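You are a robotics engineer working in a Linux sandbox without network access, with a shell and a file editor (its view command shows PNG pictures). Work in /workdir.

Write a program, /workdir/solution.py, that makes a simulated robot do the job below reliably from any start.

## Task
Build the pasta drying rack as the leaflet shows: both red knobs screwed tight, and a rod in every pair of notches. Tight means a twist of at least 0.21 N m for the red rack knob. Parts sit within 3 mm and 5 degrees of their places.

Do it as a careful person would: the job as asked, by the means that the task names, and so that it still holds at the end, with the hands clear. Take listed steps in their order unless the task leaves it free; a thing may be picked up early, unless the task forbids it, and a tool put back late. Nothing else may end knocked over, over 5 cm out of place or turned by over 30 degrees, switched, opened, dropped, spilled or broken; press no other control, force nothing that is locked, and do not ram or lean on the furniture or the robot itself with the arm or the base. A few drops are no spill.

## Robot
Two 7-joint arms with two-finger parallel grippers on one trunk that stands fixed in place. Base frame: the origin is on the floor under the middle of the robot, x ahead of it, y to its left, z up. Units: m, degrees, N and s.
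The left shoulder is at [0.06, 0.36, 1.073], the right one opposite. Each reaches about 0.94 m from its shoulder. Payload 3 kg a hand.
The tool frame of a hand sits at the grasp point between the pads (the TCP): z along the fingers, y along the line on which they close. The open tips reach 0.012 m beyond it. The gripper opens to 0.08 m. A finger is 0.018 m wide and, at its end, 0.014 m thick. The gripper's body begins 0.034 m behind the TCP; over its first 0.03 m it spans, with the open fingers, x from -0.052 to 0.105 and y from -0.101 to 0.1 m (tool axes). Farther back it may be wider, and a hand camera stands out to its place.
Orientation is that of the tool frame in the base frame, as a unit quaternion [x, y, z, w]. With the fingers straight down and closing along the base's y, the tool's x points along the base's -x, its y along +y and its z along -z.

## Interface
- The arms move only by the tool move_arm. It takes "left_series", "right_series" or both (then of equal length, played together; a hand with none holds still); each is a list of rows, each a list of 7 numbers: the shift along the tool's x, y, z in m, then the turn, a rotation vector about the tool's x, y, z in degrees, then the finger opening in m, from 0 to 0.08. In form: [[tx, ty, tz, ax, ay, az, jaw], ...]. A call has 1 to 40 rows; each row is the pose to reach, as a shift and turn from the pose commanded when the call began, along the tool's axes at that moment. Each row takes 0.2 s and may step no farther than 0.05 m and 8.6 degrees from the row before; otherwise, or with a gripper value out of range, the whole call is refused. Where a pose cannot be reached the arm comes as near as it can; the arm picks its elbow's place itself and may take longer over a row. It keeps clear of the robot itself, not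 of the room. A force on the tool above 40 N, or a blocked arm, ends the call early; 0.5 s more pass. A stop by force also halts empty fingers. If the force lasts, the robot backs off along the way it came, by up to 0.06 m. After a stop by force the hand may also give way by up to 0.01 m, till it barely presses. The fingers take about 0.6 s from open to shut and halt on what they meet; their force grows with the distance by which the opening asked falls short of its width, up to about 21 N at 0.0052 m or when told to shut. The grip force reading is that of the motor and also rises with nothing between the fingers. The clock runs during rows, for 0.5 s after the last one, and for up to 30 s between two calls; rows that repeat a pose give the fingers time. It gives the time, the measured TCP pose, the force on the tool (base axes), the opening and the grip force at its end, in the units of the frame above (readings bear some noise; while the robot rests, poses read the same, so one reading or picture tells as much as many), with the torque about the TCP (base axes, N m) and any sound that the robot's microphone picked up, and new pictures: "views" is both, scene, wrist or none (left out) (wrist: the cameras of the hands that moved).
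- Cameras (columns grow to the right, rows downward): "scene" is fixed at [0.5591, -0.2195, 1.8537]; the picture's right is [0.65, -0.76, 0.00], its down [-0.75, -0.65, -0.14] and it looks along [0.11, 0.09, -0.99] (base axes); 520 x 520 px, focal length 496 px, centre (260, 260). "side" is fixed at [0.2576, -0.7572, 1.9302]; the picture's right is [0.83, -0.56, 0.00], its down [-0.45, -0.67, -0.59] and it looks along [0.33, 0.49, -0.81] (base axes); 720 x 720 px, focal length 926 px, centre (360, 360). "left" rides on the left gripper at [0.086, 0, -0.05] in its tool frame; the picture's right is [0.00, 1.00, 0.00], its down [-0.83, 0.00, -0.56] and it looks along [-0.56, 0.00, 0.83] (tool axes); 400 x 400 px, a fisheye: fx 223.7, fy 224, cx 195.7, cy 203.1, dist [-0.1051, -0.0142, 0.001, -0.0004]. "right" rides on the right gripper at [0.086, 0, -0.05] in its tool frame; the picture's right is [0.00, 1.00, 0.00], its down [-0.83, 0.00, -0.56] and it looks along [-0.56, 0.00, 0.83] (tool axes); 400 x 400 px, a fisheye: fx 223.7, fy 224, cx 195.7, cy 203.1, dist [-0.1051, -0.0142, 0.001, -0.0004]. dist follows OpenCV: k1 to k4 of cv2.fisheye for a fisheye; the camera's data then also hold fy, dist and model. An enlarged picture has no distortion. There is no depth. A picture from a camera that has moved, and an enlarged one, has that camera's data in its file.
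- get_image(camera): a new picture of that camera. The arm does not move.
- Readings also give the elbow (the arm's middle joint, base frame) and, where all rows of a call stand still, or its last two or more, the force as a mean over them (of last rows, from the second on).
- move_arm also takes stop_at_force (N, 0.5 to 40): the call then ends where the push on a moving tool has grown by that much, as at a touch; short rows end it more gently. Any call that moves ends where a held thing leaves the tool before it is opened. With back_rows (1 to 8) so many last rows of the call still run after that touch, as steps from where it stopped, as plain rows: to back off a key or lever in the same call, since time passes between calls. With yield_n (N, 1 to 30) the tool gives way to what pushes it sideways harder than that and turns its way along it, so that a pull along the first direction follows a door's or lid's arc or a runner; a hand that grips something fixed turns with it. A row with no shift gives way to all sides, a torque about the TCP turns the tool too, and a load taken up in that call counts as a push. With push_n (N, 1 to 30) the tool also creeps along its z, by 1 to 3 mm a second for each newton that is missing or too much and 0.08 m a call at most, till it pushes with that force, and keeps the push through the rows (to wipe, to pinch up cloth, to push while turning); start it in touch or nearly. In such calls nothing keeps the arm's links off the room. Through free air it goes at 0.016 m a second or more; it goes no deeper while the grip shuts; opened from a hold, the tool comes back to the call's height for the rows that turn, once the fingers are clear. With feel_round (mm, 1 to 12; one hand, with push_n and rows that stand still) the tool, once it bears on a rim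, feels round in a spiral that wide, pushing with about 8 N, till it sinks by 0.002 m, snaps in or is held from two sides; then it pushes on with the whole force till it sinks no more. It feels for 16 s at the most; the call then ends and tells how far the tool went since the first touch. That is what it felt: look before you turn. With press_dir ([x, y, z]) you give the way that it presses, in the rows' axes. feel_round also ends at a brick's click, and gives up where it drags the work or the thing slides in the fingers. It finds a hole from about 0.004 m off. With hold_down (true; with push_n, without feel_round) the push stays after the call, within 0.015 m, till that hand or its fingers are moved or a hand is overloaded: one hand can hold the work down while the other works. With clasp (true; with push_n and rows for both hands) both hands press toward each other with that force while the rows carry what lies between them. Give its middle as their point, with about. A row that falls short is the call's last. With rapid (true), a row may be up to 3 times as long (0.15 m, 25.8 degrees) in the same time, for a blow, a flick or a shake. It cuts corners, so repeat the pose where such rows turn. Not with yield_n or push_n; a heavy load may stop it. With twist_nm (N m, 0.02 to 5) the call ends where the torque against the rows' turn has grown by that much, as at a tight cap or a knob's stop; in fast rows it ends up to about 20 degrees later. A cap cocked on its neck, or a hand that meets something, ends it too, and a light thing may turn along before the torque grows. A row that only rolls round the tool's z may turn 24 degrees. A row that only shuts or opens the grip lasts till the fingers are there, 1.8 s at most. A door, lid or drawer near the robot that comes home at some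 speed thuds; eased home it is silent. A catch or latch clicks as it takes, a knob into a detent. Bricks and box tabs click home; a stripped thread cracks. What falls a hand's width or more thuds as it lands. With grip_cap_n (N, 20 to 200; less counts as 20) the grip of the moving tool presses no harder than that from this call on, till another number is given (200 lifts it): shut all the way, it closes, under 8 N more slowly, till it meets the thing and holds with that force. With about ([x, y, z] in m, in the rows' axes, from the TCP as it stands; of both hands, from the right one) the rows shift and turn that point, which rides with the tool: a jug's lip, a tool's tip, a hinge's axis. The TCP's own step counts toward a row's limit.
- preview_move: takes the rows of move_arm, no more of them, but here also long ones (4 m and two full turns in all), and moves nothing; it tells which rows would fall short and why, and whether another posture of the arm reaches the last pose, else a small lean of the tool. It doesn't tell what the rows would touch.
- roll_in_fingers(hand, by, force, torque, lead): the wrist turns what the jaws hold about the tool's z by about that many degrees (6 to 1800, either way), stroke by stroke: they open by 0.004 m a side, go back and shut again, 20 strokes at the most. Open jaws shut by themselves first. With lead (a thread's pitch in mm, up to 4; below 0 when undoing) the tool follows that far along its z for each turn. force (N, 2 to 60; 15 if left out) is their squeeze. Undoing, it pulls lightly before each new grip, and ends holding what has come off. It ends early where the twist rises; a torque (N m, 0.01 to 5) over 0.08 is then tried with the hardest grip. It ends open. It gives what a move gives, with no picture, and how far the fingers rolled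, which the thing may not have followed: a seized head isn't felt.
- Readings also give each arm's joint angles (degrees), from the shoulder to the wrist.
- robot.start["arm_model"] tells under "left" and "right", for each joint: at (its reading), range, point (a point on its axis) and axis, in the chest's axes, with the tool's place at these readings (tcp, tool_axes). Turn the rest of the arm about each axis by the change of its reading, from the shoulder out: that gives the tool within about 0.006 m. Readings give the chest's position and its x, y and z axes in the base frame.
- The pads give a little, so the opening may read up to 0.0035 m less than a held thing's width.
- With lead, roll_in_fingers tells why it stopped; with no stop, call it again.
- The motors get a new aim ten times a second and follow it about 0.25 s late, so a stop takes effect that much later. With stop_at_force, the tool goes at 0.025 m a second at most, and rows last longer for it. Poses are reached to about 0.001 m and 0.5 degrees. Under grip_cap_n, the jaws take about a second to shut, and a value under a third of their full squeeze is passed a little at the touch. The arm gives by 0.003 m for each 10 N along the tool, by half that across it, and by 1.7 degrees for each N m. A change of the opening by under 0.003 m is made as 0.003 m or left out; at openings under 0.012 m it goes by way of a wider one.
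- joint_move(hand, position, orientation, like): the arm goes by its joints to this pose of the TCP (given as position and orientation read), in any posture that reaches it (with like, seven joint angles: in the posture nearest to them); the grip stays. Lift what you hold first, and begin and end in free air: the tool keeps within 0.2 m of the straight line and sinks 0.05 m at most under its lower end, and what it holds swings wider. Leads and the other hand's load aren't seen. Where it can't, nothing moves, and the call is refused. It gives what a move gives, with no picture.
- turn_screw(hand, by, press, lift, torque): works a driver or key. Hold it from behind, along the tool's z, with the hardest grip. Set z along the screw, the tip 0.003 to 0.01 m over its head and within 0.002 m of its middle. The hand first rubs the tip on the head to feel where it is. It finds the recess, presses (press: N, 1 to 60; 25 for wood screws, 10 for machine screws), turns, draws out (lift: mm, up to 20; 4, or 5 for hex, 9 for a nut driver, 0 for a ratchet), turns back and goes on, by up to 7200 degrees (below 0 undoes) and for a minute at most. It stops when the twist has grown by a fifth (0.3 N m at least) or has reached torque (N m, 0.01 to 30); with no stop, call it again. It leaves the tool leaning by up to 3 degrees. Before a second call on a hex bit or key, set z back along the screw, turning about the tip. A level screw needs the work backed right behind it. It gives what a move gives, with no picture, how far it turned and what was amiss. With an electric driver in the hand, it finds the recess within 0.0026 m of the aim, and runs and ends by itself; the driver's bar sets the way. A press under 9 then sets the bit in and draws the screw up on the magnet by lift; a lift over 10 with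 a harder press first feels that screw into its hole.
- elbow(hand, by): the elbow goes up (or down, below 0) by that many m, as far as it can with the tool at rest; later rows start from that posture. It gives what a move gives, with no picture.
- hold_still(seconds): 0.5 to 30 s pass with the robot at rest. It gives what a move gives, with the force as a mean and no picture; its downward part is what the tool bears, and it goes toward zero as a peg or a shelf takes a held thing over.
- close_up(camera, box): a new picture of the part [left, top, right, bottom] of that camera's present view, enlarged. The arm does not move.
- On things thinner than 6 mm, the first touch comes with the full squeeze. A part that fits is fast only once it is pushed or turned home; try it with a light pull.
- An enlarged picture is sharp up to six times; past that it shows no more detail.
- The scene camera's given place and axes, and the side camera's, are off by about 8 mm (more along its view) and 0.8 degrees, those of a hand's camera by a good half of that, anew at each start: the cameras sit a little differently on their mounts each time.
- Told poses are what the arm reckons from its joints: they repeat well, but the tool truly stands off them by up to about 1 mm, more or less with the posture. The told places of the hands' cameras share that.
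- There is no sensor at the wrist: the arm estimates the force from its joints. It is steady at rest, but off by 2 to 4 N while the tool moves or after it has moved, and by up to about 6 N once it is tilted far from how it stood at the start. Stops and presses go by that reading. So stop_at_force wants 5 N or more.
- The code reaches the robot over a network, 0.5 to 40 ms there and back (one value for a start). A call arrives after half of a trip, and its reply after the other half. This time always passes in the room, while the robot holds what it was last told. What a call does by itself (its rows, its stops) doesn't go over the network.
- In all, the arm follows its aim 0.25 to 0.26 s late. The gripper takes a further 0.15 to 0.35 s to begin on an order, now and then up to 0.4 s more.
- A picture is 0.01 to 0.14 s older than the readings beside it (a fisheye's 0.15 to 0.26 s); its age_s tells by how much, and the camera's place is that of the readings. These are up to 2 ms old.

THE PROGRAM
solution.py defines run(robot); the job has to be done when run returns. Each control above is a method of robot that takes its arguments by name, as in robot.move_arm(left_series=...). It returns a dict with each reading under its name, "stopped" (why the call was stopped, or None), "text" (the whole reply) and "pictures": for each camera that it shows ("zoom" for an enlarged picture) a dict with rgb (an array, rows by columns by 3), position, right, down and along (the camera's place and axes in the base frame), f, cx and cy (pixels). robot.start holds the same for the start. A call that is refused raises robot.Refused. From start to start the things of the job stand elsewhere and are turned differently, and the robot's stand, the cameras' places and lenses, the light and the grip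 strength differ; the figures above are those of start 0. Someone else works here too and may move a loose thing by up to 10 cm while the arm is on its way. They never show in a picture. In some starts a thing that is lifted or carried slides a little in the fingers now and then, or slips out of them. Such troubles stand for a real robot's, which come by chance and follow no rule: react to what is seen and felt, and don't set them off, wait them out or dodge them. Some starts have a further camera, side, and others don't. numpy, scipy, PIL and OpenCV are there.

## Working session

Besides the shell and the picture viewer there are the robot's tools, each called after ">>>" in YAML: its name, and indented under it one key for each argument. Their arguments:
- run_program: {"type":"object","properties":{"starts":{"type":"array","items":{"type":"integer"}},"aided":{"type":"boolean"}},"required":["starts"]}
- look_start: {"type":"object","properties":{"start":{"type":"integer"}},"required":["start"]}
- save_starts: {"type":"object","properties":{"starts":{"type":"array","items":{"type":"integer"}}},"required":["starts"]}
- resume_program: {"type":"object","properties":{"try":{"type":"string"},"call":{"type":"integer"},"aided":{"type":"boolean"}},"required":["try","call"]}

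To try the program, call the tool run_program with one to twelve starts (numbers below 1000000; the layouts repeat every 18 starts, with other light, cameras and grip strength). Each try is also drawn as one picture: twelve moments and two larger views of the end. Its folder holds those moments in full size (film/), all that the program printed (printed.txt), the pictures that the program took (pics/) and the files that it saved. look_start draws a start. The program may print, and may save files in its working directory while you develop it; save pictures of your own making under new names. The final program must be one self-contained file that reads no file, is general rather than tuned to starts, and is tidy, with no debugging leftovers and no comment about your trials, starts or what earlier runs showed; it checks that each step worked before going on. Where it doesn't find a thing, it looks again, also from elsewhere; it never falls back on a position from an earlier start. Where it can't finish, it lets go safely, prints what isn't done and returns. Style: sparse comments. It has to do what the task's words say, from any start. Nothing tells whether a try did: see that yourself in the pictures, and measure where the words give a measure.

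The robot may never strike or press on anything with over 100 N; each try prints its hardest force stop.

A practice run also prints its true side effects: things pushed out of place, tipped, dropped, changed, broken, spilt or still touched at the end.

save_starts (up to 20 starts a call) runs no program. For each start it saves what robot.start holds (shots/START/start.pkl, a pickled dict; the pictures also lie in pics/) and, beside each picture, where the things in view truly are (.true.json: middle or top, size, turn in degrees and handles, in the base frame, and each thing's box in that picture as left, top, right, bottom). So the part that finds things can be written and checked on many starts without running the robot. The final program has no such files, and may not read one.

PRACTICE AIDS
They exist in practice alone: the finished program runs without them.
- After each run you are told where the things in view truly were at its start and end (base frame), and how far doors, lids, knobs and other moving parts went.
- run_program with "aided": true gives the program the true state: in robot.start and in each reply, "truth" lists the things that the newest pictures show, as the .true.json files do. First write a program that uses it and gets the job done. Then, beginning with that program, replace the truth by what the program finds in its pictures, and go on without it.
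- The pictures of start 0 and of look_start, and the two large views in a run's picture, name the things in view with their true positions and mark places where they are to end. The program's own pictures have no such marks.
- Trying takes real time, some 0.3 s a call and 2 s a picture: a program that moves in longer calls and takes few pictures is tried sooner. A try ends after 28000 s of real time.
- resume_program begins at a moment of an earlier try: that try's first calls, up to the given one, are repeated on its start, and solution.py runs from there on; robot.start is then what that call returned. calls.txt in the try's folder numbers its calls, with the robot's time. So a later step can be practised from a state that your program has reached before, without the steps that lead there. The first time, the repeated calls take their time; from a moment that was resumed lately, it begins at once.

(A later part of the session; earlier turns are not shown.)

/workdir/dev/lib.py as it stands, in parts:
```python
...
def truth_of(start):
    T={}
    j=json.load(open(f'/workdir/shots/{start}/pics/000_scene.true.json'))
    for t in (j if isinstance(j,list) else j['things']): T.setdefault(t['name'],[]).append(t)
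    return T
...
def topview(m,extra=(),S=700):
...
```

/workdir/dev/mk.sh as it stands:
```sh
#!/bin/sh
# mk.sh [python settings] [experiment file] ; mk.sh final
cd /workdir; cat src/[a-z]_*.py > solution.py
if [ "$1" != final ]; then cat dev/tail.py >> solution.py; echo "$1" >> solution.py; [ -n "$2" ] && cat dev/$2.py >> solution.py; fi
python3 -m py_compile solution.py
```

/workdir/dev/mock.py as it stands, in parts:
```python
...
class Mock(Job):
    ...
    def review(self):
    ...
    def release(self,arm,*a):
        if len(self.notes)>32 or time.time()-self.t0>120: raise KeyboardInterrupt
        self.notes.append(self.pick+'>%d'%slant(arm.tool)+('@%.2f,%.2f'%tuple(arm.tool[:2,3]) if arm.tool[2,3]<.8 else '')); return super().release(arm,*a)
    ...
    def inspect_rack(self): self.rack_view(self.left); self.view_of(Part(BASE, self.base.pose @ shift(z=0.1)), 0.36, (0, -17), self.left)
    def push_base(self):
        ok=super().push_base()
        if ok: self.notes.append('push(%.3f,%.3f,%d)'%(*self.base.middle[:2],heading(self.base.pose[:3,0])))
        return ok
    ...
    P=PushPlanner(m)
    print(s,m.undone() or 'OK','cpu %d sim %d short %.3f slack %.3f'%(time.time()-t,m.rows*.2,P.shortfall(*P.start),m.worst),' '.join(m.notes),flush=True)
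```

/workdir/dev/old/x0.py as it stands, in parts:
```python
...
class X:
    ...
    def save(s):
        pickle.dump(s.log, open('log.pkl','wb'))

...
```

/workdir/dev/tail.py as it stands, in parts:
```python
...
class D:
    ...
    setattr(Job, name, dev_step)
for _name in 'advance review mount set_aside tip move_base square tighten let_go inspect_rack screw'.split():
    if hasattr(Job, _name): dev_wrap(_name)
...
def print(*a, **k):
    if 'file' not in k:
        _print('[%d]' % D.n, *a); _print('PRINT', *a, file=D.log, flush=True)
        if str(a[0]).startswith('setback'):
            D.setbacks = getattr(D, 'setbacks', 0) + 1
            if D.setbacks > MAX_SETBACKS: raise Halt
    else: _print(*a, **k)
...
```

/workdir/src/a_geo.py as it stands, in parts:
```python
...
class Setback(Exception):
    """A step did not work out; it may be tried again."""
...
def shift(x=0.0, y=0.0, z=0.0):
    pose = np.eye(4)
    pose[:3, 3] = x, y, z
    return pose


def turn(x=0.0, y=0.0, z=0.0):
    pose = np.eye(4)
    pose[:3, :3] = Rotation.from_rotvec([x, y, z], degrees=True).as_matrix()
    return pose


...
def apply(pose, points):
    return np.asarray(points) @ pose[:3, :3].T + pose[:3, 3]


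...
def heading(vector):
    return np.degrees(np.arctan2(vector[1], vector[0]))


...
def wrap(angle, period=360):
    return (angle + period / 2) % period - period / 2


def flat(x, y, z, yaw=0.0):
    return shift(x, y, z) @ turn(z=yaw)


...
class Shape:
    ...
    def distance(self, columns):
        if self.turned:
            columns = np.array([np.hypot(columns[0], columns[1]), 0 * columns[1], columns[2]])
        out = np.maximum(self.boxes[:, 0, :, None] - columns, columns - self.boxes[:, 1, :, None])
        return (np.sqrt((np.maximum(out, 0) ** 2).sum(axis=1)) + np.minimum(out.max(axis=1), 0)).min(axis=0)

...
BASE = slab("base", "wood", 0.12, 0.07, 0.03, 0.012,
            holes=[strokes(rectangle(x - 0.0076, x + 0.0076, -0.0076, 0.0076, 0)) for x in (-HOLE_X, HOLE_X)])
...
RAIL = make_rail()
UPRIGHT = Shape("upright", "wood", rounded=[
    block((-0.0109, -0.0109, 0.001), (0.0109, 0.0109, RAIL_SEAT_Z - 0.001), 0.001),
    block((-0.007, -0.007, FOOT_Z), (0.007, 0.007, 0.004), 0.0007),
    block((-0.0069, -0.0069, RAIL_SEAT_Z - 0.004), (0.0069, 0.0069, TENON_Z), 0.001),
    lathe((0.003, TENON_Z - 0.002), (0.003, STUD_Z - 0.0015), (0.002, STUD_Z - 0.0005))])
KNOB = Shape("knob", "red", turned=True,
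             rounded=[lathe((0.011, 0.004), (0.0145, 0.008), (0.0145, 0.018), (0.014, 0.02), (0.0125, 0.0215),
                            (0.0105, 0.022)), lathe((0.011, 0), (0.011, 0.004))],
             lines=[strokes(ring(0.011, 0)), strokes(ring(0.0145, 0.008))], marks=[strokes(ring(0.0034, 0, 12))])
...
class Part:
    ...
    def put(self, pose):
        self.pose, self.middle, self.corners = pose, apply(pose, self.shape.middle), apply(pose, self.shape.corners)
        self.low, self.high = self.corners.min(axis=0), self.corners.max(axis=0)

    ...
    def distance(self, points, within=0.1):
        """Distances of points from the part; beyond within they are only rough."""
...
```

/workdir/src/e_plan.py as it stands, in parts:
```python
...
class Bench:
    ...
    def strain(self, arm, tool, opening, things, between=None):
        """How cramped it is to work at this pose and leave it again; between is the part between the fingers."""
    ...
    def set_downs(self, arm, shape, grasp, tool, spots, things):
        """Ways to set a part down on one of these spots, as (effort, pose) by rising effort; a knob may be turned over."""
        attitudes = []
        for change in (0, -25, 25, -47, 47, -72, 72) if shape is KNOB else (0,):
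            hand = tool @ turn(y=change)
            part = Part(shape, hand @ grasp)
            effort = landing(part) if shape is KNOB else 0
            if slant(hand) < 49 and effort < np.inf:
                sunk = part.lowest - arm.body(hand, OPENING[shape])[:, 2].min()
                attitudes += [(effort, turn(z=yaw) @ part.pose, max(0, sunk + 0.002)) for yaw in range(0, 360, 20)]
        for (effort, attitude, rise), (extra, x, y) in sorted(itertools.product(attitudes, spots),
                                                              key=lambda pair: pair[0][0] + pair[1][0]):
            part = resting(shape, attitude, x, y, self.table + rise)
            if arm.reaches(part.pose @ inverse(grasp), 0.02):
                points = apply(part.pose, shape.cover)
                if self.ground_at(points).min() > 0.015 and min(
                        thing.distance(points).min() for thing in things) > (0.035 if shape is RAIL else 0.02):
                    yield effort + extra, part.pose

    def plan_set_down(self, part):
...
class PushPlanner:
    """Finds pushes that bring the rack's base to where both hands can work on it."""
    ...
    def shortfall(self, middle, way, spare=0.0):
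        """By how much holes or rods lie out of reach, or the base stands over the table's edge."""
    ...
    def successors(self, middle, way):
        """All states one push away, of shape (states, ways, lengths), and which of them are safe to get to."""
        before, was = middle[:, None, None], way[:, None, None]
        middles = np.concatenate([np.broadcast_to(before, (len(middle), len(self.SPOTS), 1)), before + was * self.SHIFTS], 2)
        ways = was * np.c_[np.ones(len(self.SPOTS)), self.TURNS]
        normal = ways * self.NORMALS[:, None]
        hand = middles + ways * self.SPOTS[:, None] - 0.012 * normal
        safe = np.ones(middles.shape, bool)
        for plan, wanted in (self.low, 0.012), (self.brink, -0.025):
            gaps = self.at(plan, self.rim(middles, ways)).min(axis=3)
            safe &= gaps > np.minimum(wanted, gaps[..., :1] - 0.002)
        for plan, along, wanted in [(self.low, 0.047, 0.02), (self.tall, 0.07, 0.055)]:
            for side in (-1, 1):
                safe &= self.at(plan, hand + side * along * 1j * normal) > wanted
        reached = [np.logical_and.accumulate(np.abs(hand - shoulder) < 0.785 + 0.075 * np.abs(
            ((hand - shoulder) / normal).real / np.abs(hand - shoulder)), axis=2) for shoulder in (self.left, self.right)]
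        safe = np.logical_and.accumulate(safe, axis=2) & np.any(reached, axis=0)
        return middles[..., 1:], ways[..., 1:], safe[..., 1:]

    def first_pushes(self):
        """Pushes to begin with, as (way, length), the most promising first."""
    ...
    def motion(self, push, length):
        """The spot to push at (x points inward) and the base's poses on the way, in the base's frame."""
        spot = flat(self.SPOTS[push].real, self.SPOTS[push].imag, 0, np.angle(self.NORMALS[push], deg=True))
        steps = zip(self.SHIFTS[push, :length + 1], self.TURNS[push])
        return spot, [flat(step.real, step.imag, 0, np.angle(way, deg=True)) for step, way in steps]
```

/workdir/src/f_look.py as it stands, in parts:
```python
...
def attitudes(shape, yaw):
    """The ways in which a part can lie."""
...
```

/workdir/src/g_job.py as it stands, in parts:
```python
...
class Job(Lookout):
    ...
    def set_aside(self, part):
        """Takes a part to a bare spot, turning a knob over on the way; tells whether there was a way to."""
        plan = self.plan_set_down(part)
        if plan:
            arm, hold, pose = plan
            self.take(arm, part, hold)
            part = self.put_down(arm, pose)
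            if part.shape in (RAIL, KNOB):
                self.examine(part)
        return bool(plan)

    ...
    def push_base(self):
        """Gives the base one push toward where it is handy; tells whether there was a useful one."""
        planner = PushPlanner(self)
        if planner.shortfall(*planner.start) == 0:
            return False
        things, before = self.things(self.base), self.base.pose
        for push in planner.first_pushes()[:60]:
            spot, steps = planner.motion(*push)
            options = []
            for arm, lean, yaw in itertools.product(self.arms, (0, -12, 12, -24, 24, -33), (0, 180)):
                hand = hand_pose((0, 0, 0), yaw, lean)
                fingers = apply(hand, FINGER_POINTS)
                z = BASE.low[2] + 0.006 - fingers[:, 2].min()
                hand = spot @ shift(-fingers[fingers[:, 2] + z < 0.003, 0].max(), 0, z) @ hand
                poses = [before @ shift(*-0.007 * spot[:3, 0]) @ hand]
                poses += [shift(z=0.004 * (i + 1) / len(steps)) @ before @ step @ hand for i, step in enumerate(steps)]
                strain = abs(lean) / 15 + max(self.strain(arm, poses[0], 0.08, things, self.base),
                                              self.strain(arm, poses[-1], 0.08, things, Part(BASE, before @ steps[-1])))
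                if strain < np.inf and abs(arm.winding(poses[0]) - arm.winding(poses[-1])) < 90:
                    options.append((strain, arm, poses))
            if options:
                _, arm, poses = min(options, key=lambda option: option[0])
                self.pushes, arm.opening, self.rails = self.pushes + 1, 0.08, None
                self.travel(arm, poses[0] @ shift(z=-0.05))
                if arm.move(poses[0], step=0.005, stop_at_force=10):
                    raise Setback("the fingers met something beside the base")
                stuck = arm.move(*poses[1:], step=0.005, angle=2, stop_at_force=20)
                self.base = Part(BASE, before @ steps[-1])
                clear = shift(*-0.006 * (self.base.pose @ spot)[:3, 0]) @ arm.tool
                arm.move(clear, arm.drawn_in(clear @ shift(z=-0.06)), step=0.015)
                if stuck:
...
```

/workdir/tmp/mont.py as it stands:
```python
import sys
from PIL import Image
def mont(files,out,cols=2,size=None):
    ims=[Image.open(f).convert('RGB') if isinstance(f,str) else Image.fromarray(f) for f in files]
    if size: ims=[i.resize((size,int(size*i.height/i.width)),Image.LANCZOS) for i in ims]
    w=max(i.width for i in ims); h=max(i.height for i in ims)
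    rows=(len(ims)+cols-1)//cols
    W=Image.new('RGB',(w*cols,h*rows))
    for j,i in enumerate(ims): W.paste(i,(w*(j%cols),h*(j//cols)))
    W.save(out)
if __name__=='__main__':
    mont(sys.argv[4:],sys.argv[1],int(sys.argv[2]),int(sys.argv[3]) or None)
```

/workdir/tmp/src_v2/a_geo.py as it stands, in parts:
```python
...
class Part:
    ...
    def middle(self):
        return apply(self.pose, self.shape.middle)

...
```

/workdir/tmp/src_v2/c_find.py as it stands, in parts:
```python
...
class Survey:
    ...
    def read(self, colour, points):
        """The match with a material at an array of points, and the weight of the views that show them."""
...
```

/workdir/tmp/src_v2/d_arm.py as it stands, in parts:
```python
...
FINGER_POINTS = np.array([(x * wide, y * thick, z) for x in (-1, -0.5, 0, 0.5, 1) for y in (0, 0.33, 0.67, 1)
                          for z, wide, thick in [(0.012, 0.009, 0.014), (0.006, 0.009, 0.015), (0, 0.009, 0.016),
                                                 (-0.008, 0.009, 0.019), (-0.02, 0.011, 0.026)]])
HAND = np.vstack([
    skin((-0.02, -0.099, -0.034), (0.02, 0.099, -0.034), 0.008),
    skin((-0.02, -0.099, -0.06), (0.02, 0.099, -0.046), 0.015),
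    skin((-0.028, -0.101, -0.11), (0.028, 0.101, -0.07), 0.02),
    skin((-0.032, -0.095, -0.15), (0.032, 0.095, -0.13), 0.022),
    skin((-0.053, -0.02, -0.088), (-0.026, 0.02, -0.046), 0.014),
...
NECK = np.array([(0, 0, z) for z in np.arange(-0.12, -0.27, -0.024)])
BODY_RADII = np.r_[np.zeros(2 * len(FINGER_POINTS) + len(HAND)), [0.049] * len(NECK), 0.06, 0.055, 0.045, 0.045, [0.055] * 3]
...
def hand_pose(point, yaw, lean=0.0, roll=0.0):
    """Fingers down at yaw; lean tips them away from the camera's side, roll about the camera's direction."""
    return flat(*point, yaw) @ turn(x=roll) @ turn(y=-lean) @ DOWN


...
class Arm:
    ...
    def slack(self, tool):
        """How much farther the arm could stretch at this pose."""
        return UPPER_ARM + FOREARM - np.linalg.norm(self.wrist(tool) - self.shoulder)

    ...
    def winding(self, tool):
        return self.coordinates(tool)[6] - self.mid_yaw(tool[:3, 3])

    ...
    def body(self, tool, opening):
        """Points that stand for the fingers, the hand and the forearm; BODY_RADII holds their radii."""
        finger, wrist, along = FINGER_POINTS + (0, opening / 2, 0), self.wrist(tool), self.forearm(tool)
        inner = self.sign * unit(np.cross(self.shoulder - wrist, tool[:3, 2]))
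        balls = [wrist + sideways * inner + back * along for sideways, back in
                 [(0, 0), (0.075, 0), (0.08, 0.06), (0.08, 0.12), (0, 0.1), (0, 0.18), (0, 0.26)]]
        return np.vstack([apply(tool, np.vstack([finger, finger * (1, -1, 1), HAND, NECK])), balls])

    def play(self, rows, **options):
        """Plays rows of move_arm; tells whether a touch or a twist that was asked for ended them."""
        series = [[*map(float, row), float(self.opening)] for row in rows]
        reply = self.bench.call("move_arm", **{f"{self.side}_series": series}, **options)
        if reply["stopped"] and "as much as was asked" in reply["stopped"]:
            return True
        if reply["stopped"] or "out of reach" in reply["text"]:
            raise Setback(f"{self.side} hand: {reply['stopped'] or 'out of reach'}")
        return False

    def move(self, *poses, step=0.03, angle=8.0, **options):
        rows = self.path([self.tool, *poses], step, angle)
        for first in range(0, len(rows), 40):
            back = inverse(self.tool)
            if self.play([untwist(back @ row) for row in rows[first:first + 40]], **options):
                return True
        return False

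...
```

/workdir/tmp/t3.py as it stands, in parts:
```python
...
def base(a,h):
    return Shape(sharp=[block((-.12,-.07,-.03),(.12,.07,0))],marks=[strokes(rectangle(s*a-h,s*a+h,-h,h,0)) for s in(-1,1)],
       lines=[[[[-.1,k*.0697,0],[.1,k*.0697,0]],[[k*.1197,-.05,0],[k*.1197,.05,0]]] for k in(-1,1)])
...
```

```bash
cd /workdir; grep -c "passed its limit" runs/*/printed.txt | grep -v ":0"; tail -7 runs/024_start3/log.txt | cut -c1-250; grep -B1 "passed its limit" runs/0[01]*/printed.txt | cut -c1-280 | head -20
```

```text
runs/003_start0/printed.txt:4
runs/005_start0/printed.txt:3
runs/015_start5/printed.txt:1
runs/019_start14/printed.txt:1
runs/021_start3/printed.txt:1
runs/022_start3/printed.txt:1
runs/023_start3/printed.txt:1
runs/024_start3/printed.txt:1
PRINT 10 0.7823 [-2.3, 0.9, 11.3]
26 t30 move L 1 main  [0.8011 0.142  0.7823] yaw-16.6 sl0 F [-3.2, 1.1, 12.9] T [0.1, 0.12, 0.11] gap 0.08 0.0
27 t31 hold L 0 rest<main  [0.8011 0.142  0.7823] yaw-16.6 sl0 F [-3.3, 1.2, 13.1] T [0.09, 0.11, 0.11] gap 0.08 0.1
PRINT 11 0.7823 [-3.3, 1.2, 13.1]
28 t32 move L 10 main  [0.8011 0.1425 0.7824] yaw-17.1 sl0 F [-0.3, -0.5, -0.7] T [0.07, -0.12, 0.13] gap 0.08 0.2
   >> stopped in row 2 (left hand): the force on the tool passed its limit at 40 N (the readings are from after the stop); the commanded pose is now the measured one
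   STOPPED: stopped in row 2 (left hand): the force on the tool passed its limit at 40 N (the readings are from after the stop); the commanded pose is now the measured one
runs/003_start0/printed.txt-   >> stopped in row 1 (left hand): the force on the tool changed by as much as was asked; the commanded pose now lies on the row's line, as far along as the tool got
runs/003_start0/printed.txt:left t 31.9 at [ 0.7335 -0.0284  0.7828] err [57.7  0.1  0.4] None F [1.3, 0.9, -0.2] T [-0.07, -0.04, 0.16] gap 0.08 0.1 q [24.6, 65.8, 9.4, 57.7, -10.6, 57.0, 26.2] stopped in row 2 (left hand): the force on the tool passed its limit at 40 N (the rea
--
runs/003_start0/printed.txt-   >> stops so far: 1, the hardest at 40 N
runs/003_start0/printed.txt:   >> stopped in row 2 (left hand): the force on the tool passed its limit at 40 N (the readings are from after the stop); the commanded pose is now the measured one
runs/003_start0/printed.txt-[{'name': 'pasta rack base', 'centre': [0.736, -0.028, 0.755], 'size': [0.24, 0.14, 0.03], 'yaw': 82.0, 'tilt': 0, 'foot_top_z': [0.74, 0.77]}]
runs/003_start0/printed.txt:left t 33.2 at [ 0.7349 -0.0319  0.7825] err [ 1.4 -3.5 -0.3] [-3.000e-02  1.500e-01  3.204e+01] F [-1.4, 0.0, 1.2] T [0.04, -0.13, 0.19] gap 0.08 0.1 q [24.2, 67.0, 10.6, 55.6, -11.6, 58.0, 18.6] stopped in row 4 (left hand): the force on the tool pas
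--
runs/003_start0/printed.txt-   >> stops so far: 2, the hardest at 40 N
runs/003_start0/printed.txt:   >> stopped in row 4 (left hand): the force on the tool passed its limit at 40 N (the readings are from after the stop); the commanded pose is now the measured one
--
runs/005_start0/printed.txt-   >> left hand out of reach, approached as far as the arm can: row 1 (row 1: joint 7 at its end (1 is at the shoulder); short by 0.029 m and 0.0 degrees)
runs/005_start0/printed.txt:left t 11.5 at [ 0.7563 -0.0317  0.7909] err [ 5.4 -1.6 28.9] None F [1.0, 1.1, 1.3] T [-0.27, 0.01, 0.11] gap 0.0798 0.3 q [66.6, 80.6, -61.5, 71.0, 88.5, 50.9, 114.4] stopped in row 13 (left hand): the force on the tool passed its limit at 47 N (the 
--
runs/005_start0/printed.txt-left t 12.8 at [ 0.7726 -0.0332  0.791 ] err [-1.   0.1  1. ] None F [-3.7, 1.5, 5.6] T [-0.17, 0.26, -0.03] gap 0.08 0.0 q [63.2, 82.5, -61.8, 65.1, 86.8, 51.6, 116.8] 
runs/005_start0/printed.txt:left t 14.1 at [0.7821 0.0183 0.7863] err [ -2.  -22.7  24.3] None F [3.6, 1.9, 2.6] T [-0.07, 0.12, 0.07] gap 0.0029 1.7 q [61.3, 79.9, -59.9, 70.6, 90.0, 51.3, 108.2] stopped in row 3 (left hand): the force on the tool passed its limit at 48 N (the r
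runs/005_start0/printed.txt:left t 16.6 at [0.718  0.0495 0.7869] err [23.1 -4.  24.9] None F [5.7, 1.5, 4.0] T [-0.3, -0.01, 0.12] gap 0.0083 0.1 q [71.9, 71.6, -58.7, 92.5, 96.6, 47.2, 95.5] stopped in row 10 (left hand): the force on the tool passed its limit at 44 N (the read
--
runs/015_start5/printed.txt--90 0.7091847 [-0.0012  0.0014 -0.0003]
runs/015_start5/printed.txt:SETBACK left hand: stopped in row 9 (left hand): the force on the tool passed its limit at 51 N (the readings are from after the stop); the commanded pose is now the measured one
```

```bash
cd /workdir; cat > tmp/m4.py <<'E'
import sys; S=eval(sys.argv[1]); sys.argv=['x','[]']
exec(open('/workdir/dev/mock.py').read())
names=['fin']*200+['hand']*len(HAND)+['neck']*len(NECK)+['w0','w1','w2','w3','f1','f2','f3']
for s in S:
    m=Mock(s); m.review(); m.loose=[p for p in m.loose if p.shape is not KNOB]; P=PushPlanner(m); seen=set()
    things=m.things(m.base); before=m.base.pose; print('==',s,m.base.middle,heading(before[:3,0]))
    for push in P.first_pushes():
        k=complex(np.round(P.SPOTS[push[0]],3))
        if k in seen: continue
        seen.add(k); spot,steps=P.motion(*push); out=[]
        for arm,lean,yaw in itertools.product(m.arms,(0,-12,12,-24,24,-33),(0,180)):
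            hand=hand_pose((0,0,0),yaw,lean); f=apply(hand,FINGER_POINTS); z=BASE.low[2]+.006-f[:,2].min()
            hand=spot@shift(-f[f[:,2]+z<.003,0].max(),0,z)@hand; T=before@shift(*-.007*spot[:3,0])@hand
            if arm.slack(T)<.01: continue
            b=arm.body(T,.08); D=np.array([t.distance(b,1) for t in things+[m.base]])-BODY_RADII; D[-1,:200]=1; i,j=np.unravel_index(D.argmin(),D.shape)
            out.append('%s%d/%d sl%.0f w%d %s-%s %.0f'%(arm.side[0],lean,yaw,arm.slack(T)*1e3,arm.winding(T),names[j],(things+[m.base])[i].shape.name[:4],D.min()*1e3))
        print(k,push,out)
E
python tmp/m4.py "[3,10,13]" | cut -c1-420
```

```text
== 3 [0.801 0.142 0.755] -42.0
0.07j (np.int64(39), np.int64(6)) ['l-24/0 sl18 w-76 hand-base 11', 'l24/180 sl18 w103 hand-base -10', 'l-33/0 sl22 w-76 hand-base 1']
(-0.025+0.07j) (np.int64(36), np.int64(7)) ['l-12/0 sl26 w-77 hand-base 19', 'l12/180 sl26 w102 hand-base 11', 'l-24/0 sl40 w-77 hand-base 11', 'l24/180 sl40 w102 hand-base -10', 'l-33/0 sl44 w-77 hand-base 1']
(-0.05+0.07j) (np.int64(33), np.int64(6)) ['l0/0 sl28 w-77 hand-base 22', 'l0/180 sl28 w102 hand-base 22', 'l-12/0 sl47 w-78 hand-base 19', 'l12/180 sl47 w101 hand-base 11', 'l-24/0 sl62 w-78 hand-base 11', 'l24/180 sl62 w101 hand-base -10', 'l-33/0 sl66 w-78 hand-base 1']
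(-0.05-0.07j) (np.int64(32), np.int64(0)) ['l0/0 sl105 w114 hand-base 22', 'l0/180 sl105 w-65 hand-base 22', 'l-12/0 sl90 w114 hand-base 19', 'l-12/180 sl118 w-65 hand-base 28', 'l12/0 sl118 w114 hand-base 28', 'l12/180 sl90 w-65 hand-base 11', 'l-24/0 sl71 w114 hand-base 11', 'l-24/180 sl127 w-65 hand-base 34', 'l24/0 sl127 w114 hand-base 34', 'l24/180 sl71 w-65 hand-base -10', 'l-33/0 sl59 w114 hand-base 1', 'l-33/
(-0-0.07j) (np.int64(26), np.int64(2)) ['l0/0 sl59 w115 hand-base 22', 'l0/180 sl59 w-64 hand-base 22', 'l-12/0 sl45 w115 hand-base 19', 'l-12/180 sl71 w-64 hand-base 28', 'l12/0 sl71 w115 hand-base 28', 'l12/180 sl45 w-64 hand-base 11', 'l-24/0 sl27 w115 hand-base 11', 'l-24/180 sl79 w-64 hand-base 34', 'l24/0 sl79 w115 hand-rod 28', 'l24/180 sl27 w-64 hand-base -10', 'l-33/0 sl16 w116 hand-base 1', 'l-33/180 sl82 w
(-0.025-0.07j) (np.int64(29), np.int64(2)) ['l0/0 sl82 w114 hand-base 22', 'l0/180 sl82 w-65 hand-base 22', 'l-12/0 sl68 w114 hand-base 19', 'l-12/180 sl95 w-65 hand-base 28', 'l12/0 sl95 w114 hand-base 28', 'l12/180 sl68 w-65 hand-base 11', 'l-24/0 sl49 w114 hand-base 11', 'l-24/180 sl103 w-64 hand-base 34', 'l24/0 sl103 w115 hand-base 34', 'l24/180 sl49 w-65 hand-base -10', 'l-33/0 sl37 w115 hand-base 1', 'l-33/180
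(0.025-0.07j) (np.int64(23), np.int64(0)) ['l0/0 sl36 w116 hand-base 22', 'l0/180 sl36 w-63 hand-base 22', 'l-12/0 sl22 w116 hand-base 19', 'l-12/180 sl48 w-63 hand-base 28', 'l12/0 sl48 w116 hand-base 28', 'l12/180 sl22 w-63 hand-base 11', 'l-24/180 sl55 w-63 hand-base 34', 'l24/0 sl55 w116 hand-rod 10', 'l-33/180 sl58 w-63 hand-rod 37', 'r-12/180 sl18 w152 hand-base 28', 'r12/0 sl18 w-27 hand-base 28', 'r-24/180 sl
(0.05-0.07j) (np.int64(20), np.int64(1)) ['l0/0 sl13 w116 hand-base 22', 'l0/180 sl13 w-63 hand-base 22', 'l-12/180 sl24 w-63 hand-base 28', 'l12/0 sl24 w116 hand-rod 21', 'l-24/180 sl31 w-63 hand-rod 30', 'l24/0 sl31 w116 hand-rod 3', 'l-33/180 sl34 w-63 hand-rod 25', 'r-12/180 sl11 w153 hand-base 28', 'r12/0 sl11 w-26 hand-rod 21', 'r-24/180 sl39 w153 hand-rod 30', 'r24/0 sl39 w-26 hand-rod 3', 'r-33/180 sl54 w153 
== 10 [ 0.781 -0.066  0.755] 138.0
(-0-0.07j) (np.int64(26), np.int64(1)) []
(0.05-0.07j) (np.int64(18), np.int64(4)) ['r-24/0 sl21 w155 hand-base 11', 'r24/180 sl21 w-24 hand-base -10', 'r-33/0 sl28 w154 hand-base 1']
(0.025-0.07j) (np.int64(21), np.int64(1)) ['r-24/0 sl12 w156 hand-base 11', 'r24/180 sl12 w-23 hand-base -10', 'r-33/0 sl19 w156 hand-base 1']
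== 13 [0.785 0.088 0.755] -29.999999999999996
(-0.05+0.07j) (np.int64(33), np.int64(5)) ['l0/0 sl54 w-61 hand-base 22', 'l0/180 sl54 w118 hand-base 22', 'l-12/0 sl63 w-61 hand-base 19', 'l-12/180 sl40 w118 hand-base 28', 'l12/0 sl40 w-61 hand-base 28', 'l12/180 sl63 w118 hand-base 11', 'l-24/0 sl69 w-61 hand-base 11', 'l-24/180 sl23 w118 hand-base 34', 'l24/0 sl23 w-61 hand-part 28', 'l24/180 sl69 w118 hand-base -10', 'l-33/0 sl69 w-62 hand-base 1']
(-0.025+0.07j) (np.int64(36), np.int64(6)) ['l0/0 sl30 w-61 hand-base 22', 'l0/180 sl30 w118 hand-base 22', 'l-12/0 sl39 w-61 hand-base 19', 'l-12/180 sl17 w118 hand-base 28', 'l12/0 sl17 w-61 hand-base 28', 'l12/180 sl39 w118 hand-base 11', 'l-24/0 sl45 w-61 hand-base 11', 'l24/180 sl45 w118 hand-base -10', 'l-33/0 sl45 w-61 hand-base 1']
(-0.05-0.07j) (np.int64(32), np.int64(5)) ['l0/0 sl83 w131 hand-base 22', 'l0/180 sl83 w-48 hand-base 22', 'l-12/0 sl80 w131 hand-base 19', 'l-12/180 sl84 w-48 hand-base 28', 'l12/0 sl84 w131 hand-base 28', 'l12/180 sl80 w-48 hand-base 11', 'l-24/0 sl72 w131 hand-base 11', 'l-24/180 sl81 w-47 hand-base 34', 'l24/0 sl81 w132 hand-base 34', 'l24/180 sl72 w-48 hand-base -10', 'l-33/0 sl66 w132 hand-base 1', 'l-33/180 sl
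(-0-0.07j) (np.int64(26), np.int64(6)) ['l0/0 sl34 w131 hand-base 22', 'l0/180 sl34 w-48 hand-base 22', 'l-12/0 sl30 w132 hand-base 19', 'l-12/180 sl35 w-47 hand-base 28', 'l12/0 sl35 w132 hand-base 28', 'l12/180 sl30 w-47 hand-base 11', 'l-24/0 sl24 w132 hand-base 11', 'l-24/180 sl32 w-47 hand-base 34', 'l24/0 sl32 w132 hand-rod 24', 'l24/180 sl24 w-47 hand-base -10', 'l-33/0 sl18 w132 hand-base 1', 'l-33/180 sl27 w
(-0.025-0.07j) (np.int64(29), np.int64(4)) ['l0/0 sl59 w131 hand-base 22', 'l0/180 sl59 w-48 hand-base 22', 'l-12/0 sl55 w131 hand-base 19', 'l-12/180 sl59 w-48 hand-base 28', 'l12/0 sl59 w131 hand-base 28', 'l12/180 sl55 w-48 hand-base 11', 'l-24/0 sl48 w132 hand-base 11', 'l-24/180 sl56 w-47 hand-base 34', 'l24/0 sl56 w132 hand-base 34', 'l24/180 sl48 w-47 hand-base -10', 'l-33/0 sl42 w132 hand-base 1', 'l-33/180 s
0.07j (np.int64(39), np.int64(7)) ['l-12/0 sl15 w-60 hand-base 19', 'l12/180 sl15 w119 hand-base 11', 'l-24/0 sl20 w-60 hand-base 11', 'l24/180 sl20 w119 hand-base -10', 'l-33/0 sl21 w-61 hand-base 1']
(0.025-0.07j) (np.int64(23), np.int64(4)) ['r-12/180 sl41 w167 hand-base 28', 'r12/0 sl41 w-12 hand-base 28', 'r-24/180 sl67 w167 hand-base 34', 'r24/0 sl67 w-12 hand-rod 14', 'r-33/180 sl80 w168 hand-base 38']
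```

```bash
cd /workdir; sed -i 's/len(self.notes)>32/len(self.notes)>int(os.environ.get("N",32))/' dev/mock.py; N=7 timeout 200 python dev/mock.py "[3,13]" | cut -c1-500; python - <<'E'
import pickle
s=pickle.load(open('/workdir/shots/10/start.pkl','rb'))
for side in ('left','right'): print(s['arm_model'][side]['range'])
exec(open('/workdir/dev/lib.py').read())
for k in (3,13):
    T=truth_of(k)
    for n in T:
        if 'knob' in n or 'rail' in n: print(k,n,[(t['centre'],t['yaw'],t['tilt']) for t in T[n]])
E
```

```text
3 ['2 x upright not in place', '2 x rail not in place', '2 x knob not in place', '8 x rod not in place'] cpu 27 sim 149 short 0.182 slack 0.037 knoL47>25@0.69,0.66 knoL0>0@0.70,0.65 knoL0>0@0.70,0.65 knoL0>0@0.70,0.65 knoL0>0@0.70,0.65 knoL0>0@0.70,0.65 knoL0>0@0.70,0.65 knoL0>0@0.70,0.65
13 ['2 x upright not in place', '2 x rail not in place', '2 x knob not in place', '8 x rod not in place'] cpu 28 sim 155 short 0.146 slack 0.033 knoL47>25@0.64,0.63 knoL0>0@0.65,0.63 knoL0>0@0.65,0.63 knoL0>0@0.65,0.63 knoL0>0@0.65,0.63 knoL0>0@0.65,0.63 knoL0>0@0.65,0.63 knoL0>0@0.65,0.63
[[-164.0, 164.0], [-99.0, 99.0], [-164.0, 164.0], [6.0, 174.0], [-164.0, 164.0], [-33.0, 179.0], [-209.0, 119.0]]
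[[-164.0, 164.0], [-99.0, 99.0], [-164.0, 164.0], [6.0, 174.0], [-164.0, 164.0], [-33.0, 179.0], [-209.0, 119.0]]
3 notched rail [([0.739, 0.546, 0.765], 90.0, 0), ([0.697, 0.48, 0.765], -102.0, 0)]
3 red rack knob [([0.695, 0.33, 0.751], -32.0, 180), ([0.698, 0.432, 0.767], 65.0, 0)]
13 notched rail [([0.797, 0.514, 0.765], 76.0, 0), ([0.77, 0.442, 0.765], -90.0, 0)]
13 red rack knob [([0.821, 0.288, 0.751], 164.0, 180), ([0.622, 0.323, 0.751], -113.0, 0)]
```

```bash
cd /workdir; python - <<'E'
p='src/e_plan.py'; s=open(p).read()
s=s.replace('''                attitudes += [(effort, turn(z=yaw) @ part.pose, max(0, sunk + 0.002)) for yaw in range(0, 360, 20)]
''','''                for pose in (turn(z=yaw) @ part.pose for yaw in range(0, 360, 20)):
                    facing_away = 1 + pose[0, 2] if shape is KNOB and part.tilt > 45 else 0
                    attitudes.append((effort + facing_away, pose, max(0, sunk + 0.002)))
''')
old=s[s.index("        reached = [np.logical_and"):s.index("        safe = np.logical_and.accumulate(safe")]
new='''        reached = []
        for shoulder in self.left, self.right:
            way = (hand - shoulder) / normal
            gain = np.hypot(0.055 * way.real, 0.02 * way.imag) / np.abs(way)
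            reached.append(np.logical_and.accumulate(np.abs(way) < 0.79 + gain, axis=2))
'''
s=s.replace(old,new)
open(p,'w').write(s)
p='src/g_job.py'; s=open(p).read()
old=s[s.index("            options = []\n            for arm, lean, yaw in"):s.index("                self.pushes, arm.opening")]
new='''            for _, arm, hand in sorted(self.pushing_hands(spot), key=lambda option: option[0]):
                poses = [before @ shift(*-0.007 * spot[:3, 0]) @ hand]
                poses += [shift(z=0.002 * (i + 1) / len(steps)) @ before @ step @ hand for i, step in enumerate(steps)]
                if abs(arm.winding(poses[0]) - arm.winding(poses[-1])) > 90 or any(
                        self.strain(arm, pose, 0.08, things, Part(BASE, base)) > 4.5
                        for pose, base in [(poses[0], before), (poses[-1], before @ steps[-1])]):
                    continue
'''
s=s.replace(old,new)
s=s.replace('''    def push_base(self):''','''    def pushing_hands(self, spot):
        """Ways to put both open fingers against the base at a spot, as (effort, arm, tool pose in the base's frame)."""
        for yaw, lean, (roll, rise) in itertools.product((0, 180), (0, -12, 12, -20, 20, -30),
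                                                         [(0, 0.006), (0, 0.014), (8, 0.005), (-8, 0.005)]):
            hand = hand_pose((0, 0, 0), yaw, lean, roll)
            fingers = apply(hand, FINGER_POINTS + (0, 0.04, 0))
            fingers = np.vstack([fingers, apply(hand, (FINGER_POINTS + (0, 0.04, 0)) * (1, -1, 1))])
            z = BASE.low[2] + rise - fingers[:, 2].min()
            hand = spot @ shift(-fingers[fingers[:, 2] + z < 0.003, 0].max(), 0, z) @ hand
            for arm in self.arms:
                tightness = max(0, 1 - arm.slack(self.base.pose @ hand) / 0.04)
                yield abs(lean) / 15 + abs(roll) / 4 + 150 * rise + 4 * tightness, arm, hand

    def push_base(self):''')
open(p,'w').write(s)
E
cat > tmp/m5.py <<'E'
import sys; S=eval(sys.argv[1]); sys.argv=['x','[]']
exec(open('/workdir/dev/mock.py').read())
ims=[]
for s in S:
    rng=np.random.default_rng(s); m=Mock(s%18); m.review(); t=time.time()
    m.loose=[p for p in m.loose if p.shape is not KNOB and not (p.shape is RAIL and p.tilt>40)]
    if s>=18:
        dy=rng.uniform(-.07,.14)-m.base.middle[1]
        for p in m.things(): p.put(shift(y=dy)@p.pose)
        for _ in range(100):
            b=Part(BASE,flat(rng.uniform(.70,.82),m.base.middle[1]+rng.uniform(-.02,.02),.77,rng.uniform(0,180)))
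            if min(o.distance(apply(b.pose,BASE.cover)).min() for o in m.things(m.base))>.005: break
        m.base=b
    hist=[m.base]; b0=m.base
    try:
        while len(hist)<15 and m.push_base(): hist.append(m.base)
    except Setback as e: print(e)
    P=PushPlanner(m); sh=P.shortfall(*P.start)
    print(s,'(%.2f %.2f %d) cpu %d n %d short %.3f'%(*b0.middle[:2],wrap(heading(b0.pose[:3,0]),180),time.time()-t,len(hist)-1,sh),flush=True)
    if sh>0 or len(hist)>5:
        im=topview(m,hist,S=330); cv2.putText(im,'%d short %.3f'%(s,sh),(4,16),0,.55,(0,0,0),1); ims.append(im)
if ims:
    while len(ims)%3: ims.append(0*ims[0])
    from PIL import Image; Image.fromarray(np.vstack([np.hstack(ims[i:i+3]) for i in range(0,len(ims),3)])).save('/workdir/tmp/a%d.png'%(S[0]%2))
E
export OMP_NUM_THREADS=1 OPENBLAS_NUM_THREADS=1; (timeout 550 python tmp/m5.py "list(range(0,70,2))" > tmp/mk1.txt 2>&1 & timeout 550 python tmp/m5.py "list(range(1,70,2))" > tmp/mk2.txt 2>&1; wait); paste tmp/mk1.txt tmp/mk2.txt
```

```text
0 (0.74 -0.03 82) cpu 0 n 1 short 0.000	1 (0.75 0.10 -75) cpu 0 n 1 short 0.000
2 (0.79 0.10 -3) cpu 0 n 2 short 0.000	3 (0.80 0.14 -42) cpu 0 n 2 short 0.000
4 (0.79 0.09 85) cpu 0 n 2 short 0.000	5 (0.73 0.05 81) cpu 0 n 0 short 0.000
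6 (0.73 0.12 43) cpu 0 n 1 short 0.000	7 (0.74 0.11 16) cpu 0 n 1 short 0.000
8 (0.77 -0.01 34) cpu 0 n 1 short 0.000	9 (0.78 -0.00 48) cpu 0 n 1 short 0.000
10 (0.78 -0.07 -42) cpu 1 n 3 short 0.000	11 (0.78 0.10 27) cpu 0 n 2 short 0.000
12 (0.76 0.02 70) cpu 0 n 1 short 0.000	13 (0.79 0.09 -30) cpu 0 n 2 short 0.000
14 (0.78 -0.03 -23) cpu 0 n 2 short 0.000	15 (0.81 0.08 -40) cpu 0 n 2 short 0.000
16 (0.70 0.03 -35) cpu 0 n 2 short 0.000	17 (0.73 0.12 -8) cpu 0 n 2 short 0.000
18 (0.79 0.01 14) cpu 1 n 2 short 0.000	19 (0.81 0.01 10) cpu 1 n 3 short 0.000
20 (0.76 -0.03 -85) cpu 0 n 1 short 0.000	21 (0.77 0.10 16) cpu 0 n 2 short 0.000
22 (0.72 -0.01 -62) cpu 0 n 1 short 0.000	23 (0.78 0.06 20) cpu 0 n 2 short 0.000
24 (0.75 0.00 -88) cpu 0 n 1 short 0.000	25 (0.70 -0.05 66) cpu 0 n 0 short 0.000
26 (0.73 0.02 -51) cpu 0 n 1 short 0.000	27 (0.74 0.06 58) cpu 0 n 0 short 0.000
28 (0.81 0.12 5) cpu 1 n 2 short 0.000	29 (0.76 -0.06 47) cpu 0 n 1 short 0.000
30 (0.75 -0.04 -73) cpu 0 n 1 short 0.000	31 (0.71 0.13 85) cpu 0 n 1 short 0.000
32 (0.77 -0.04 58) cpu 0 n 1 short 0.000	33 (0.77 0.04 45) cpu 0 n 1 short 0.000
34 (0.80 -0.08 -62) cpu 2 n 0 short 0.181	35 (0.76 0.02 -9) cpu 0 n 2 short 0.000
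36 (0.75 -0.02 72) cpu 0 n 1 short 0.000	37 (0.78 0.06 -53) cpu 0 n 2 short 0.000
38 (0.81 0.01 -29) cpu 0 n 0 short 0.187	39 (0.76 0.02 55) cpu 0 n 1 short 0.000
40 (0.78 0.10 10) cpu 0 n 2 short 0.000	41 (0.79 0.12 -31) cpu 1 n 2 short 0.000
42 (0.75 0.11 -54) cpu 0 n 1 short 0.000	43 (0.71 0.05 -28) cpu 0 n 2 short 0.000
44 (0.73 -0.05 -5) cpu 0 n 1 short 0.000	45 (0.76 0.06 -33) cpu 0 n 2 short 0.000
46 (0.71 0.11 -68) cpu 0 n 1 short 0.000	47 (0.79 0.08 18) cpu 0 n 2 short 0.000
48 (0.77 0.01 -54) cpu 0 n 2 short 0.000	49 (0.77 0.00 -67) cpu 0 n 2 short 0.000
50 (0.80 0.10 -4) cpu 0 n 2 short 0.000	51 (0.74 0.12 40) cpu 0 n 1 short 0.000
52 (0.77 0.06 1) cpu 0 n 2 short 0.000	53 (0.79 -0.07 -12) cpu 0 n 2 short 0.000
54 (0.76 -0.04 -76) cpu 2 n 2 short 0.000	55 (0.80 0.09 41) cpu 4 n 2 short 0.232
56 (0.70 0.09 -22) cpu 0 n 1 short 0.000	57 (0.76 0.09 61) cpu 0 n 1 short 0.000
58 (0.81 -0.02 37) cpu 1 n 2 short 0.000	59 (0.80 0.04 67) cpu 2 n 4 short 0.000
60 (0.70 -0.02 -1) cpu 0 n 1 short 0.000	61 (0.79 0.02 -52) cpu 0 n 0 short 0.147
62 (0.79 0.07 51) cpu 2 n 4 short 0.000	63 (0.82 0.04 -89) cpu 0 n 2 short 0.000
64 (0.76 0.11 57) cpu 0 n 1 short 0.000	65 (0.76 -0.07 41) cpu 0 n 1 short 0.000
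66 (0.78 0.11 -67) cpu 0 n 2 short 0.000	67 (0.72 0.02 53) cpu 0 n 0 short 0.000
68 (0.80 0.04 -67) cpu 2 n 0 short 0.151	69 (0.76 0.07 -47) cpu 0 n 2 short 0.000
```

```bash
cd /workdir; python - <<'E'
p='src/d_arm.py'; s=open(p).read()
old=s[s.index('        if reply["stopped"] and "as much as was asked"'):s.index("    def move(self")]
new='''        if reply["stopped"] and options:
            return True
        if reply["stopped"] or "out of reach" in reply["text"]:
            raise Setback(f"{self.side} hand: {reply['stopped'] or 'out of reach'}")
        return False

'''
s=s.replace(old,new).replace('"""Plays rows of move_arm; tells whether a touch or a twist that was asked for ended them."""','"""Plays rows of move_arm; where the options ask for a stop, it tells whether one came."""')
open(p,'w').write(s)
p='src/g_job.py'; s=open(p).read()
s=s.replace("        plan = self.plan_set_down(part)\n","        plan = None if part.shape is UPRIGHT and part.tilt < 45 else self.plan_set_down(part)\n")
open(p,'w').write(s)
p='dev/tail.py'; s=open(p).read()
s=s.replace("tip move_base square","tip push_base square")
open(p,'w').write(s)
E
sh dev/mk.sh "MAX_SETBACKS=0"
```

```text
(no output)
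```

>>> run_program:
  starts: [11]
  aided: true

```text
start 11: the program ran to its end; ended at 127 s after 65 calls; force stops 0; side effects: none; picture: runs/025_start11/film.png
truly, at the start (base frame, m): pasta rack base middle [0.783, 0.102, 0.755], turned 27.0 degrees; pasta rack upright middle [0.855, 0.37, 0.843], turned -90.0 degrees; notched rail middle [0.77, 0.5, 0.765], turned -90.0 degrees; pasta rack upright middle [0.785, 0.37, 0.843], turned -90.0 degrees; notched rail middle [0.77, 0.442, 0.765], turned -90.0 degrees; drying rod middle [0.663, -0.224, 0.76], turned 179.0 degrees; drying rod middle [0.692, -0.225, 0.76], turned -1.0 degrees; drying rod middle [0.723, -0.225, 0.76], turned 179.0 degrees; drying rod middle [0.753, -0.225, 0.76], turned 179.0 degrees; drying rod middle [0.783, -0.226, 0.76], turned 179.0 degrees; drying rod middle [0.813, -0.226, 0.76], turned 179.0 degrees; drying rod middle [0.842, -0.226, 0.76], turned -1.0 degrees; drying rod middle [0.873, -0.227, 0.76], turned 179.0 degrees; red rack knob middle [0.72, 0.37, 0.767], turned -90.0 degrees; red rack knob middle [0.637, 0.38, 0.767], turned 78.0 degrees; rod board middle [0.767, -0.225, 0.752], turned -91.0 degrees
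truly, at the end (base frame, m): pasta rack base middle [0.777, 0.113, 0.755], turned 25.0 degrees; pasta rack upright middle [0.855, 0.37, 0.843], turned -90.0 degrees; notched rail middle [0.77, 0.5, 0.765], turned -90.0 degrees; pasta rack upright middle [0.785, 0.37, 0.843], turned -90.0 degrees; notched rail middle [0.77, 0.442, 0.765], turned -90.0 degrees; drying rod middle [0.663, -0.224, 0.76], turned 179.0 degrees; drying rod middle [0.692, -0.225, 0.76], turned -1.0 degrees; drying rod middle [0.723, -0.225, 0.76], turned 179.0 degrees; drying rod middle [0.753, -0.225, 0.76], turned 179.0 degrees; drying rod middle [0.783, -0.226, 0.76], turned 179.0 degrees; drying rod middle [0.813, -0.226, 0.76], turned 179.0 degrees; drying rod middle [0.842, -0.226, 0.76], turned -1.0 degrees; drying rod middle [0.873, -0.227, 0.76], turned 179.0 degrees; red rack knob middle [0.72, 0.37, 0.767], turned -90.0 degrees; red rack knob middle [0.637, 0.38, 0.767], turned 78.0 degrees; rod board middle [0.767, -0.225, 0.752], turned -91.0 degrees
[65] setback: the base does not slide
halted
calls 65 views 17 real 110
```

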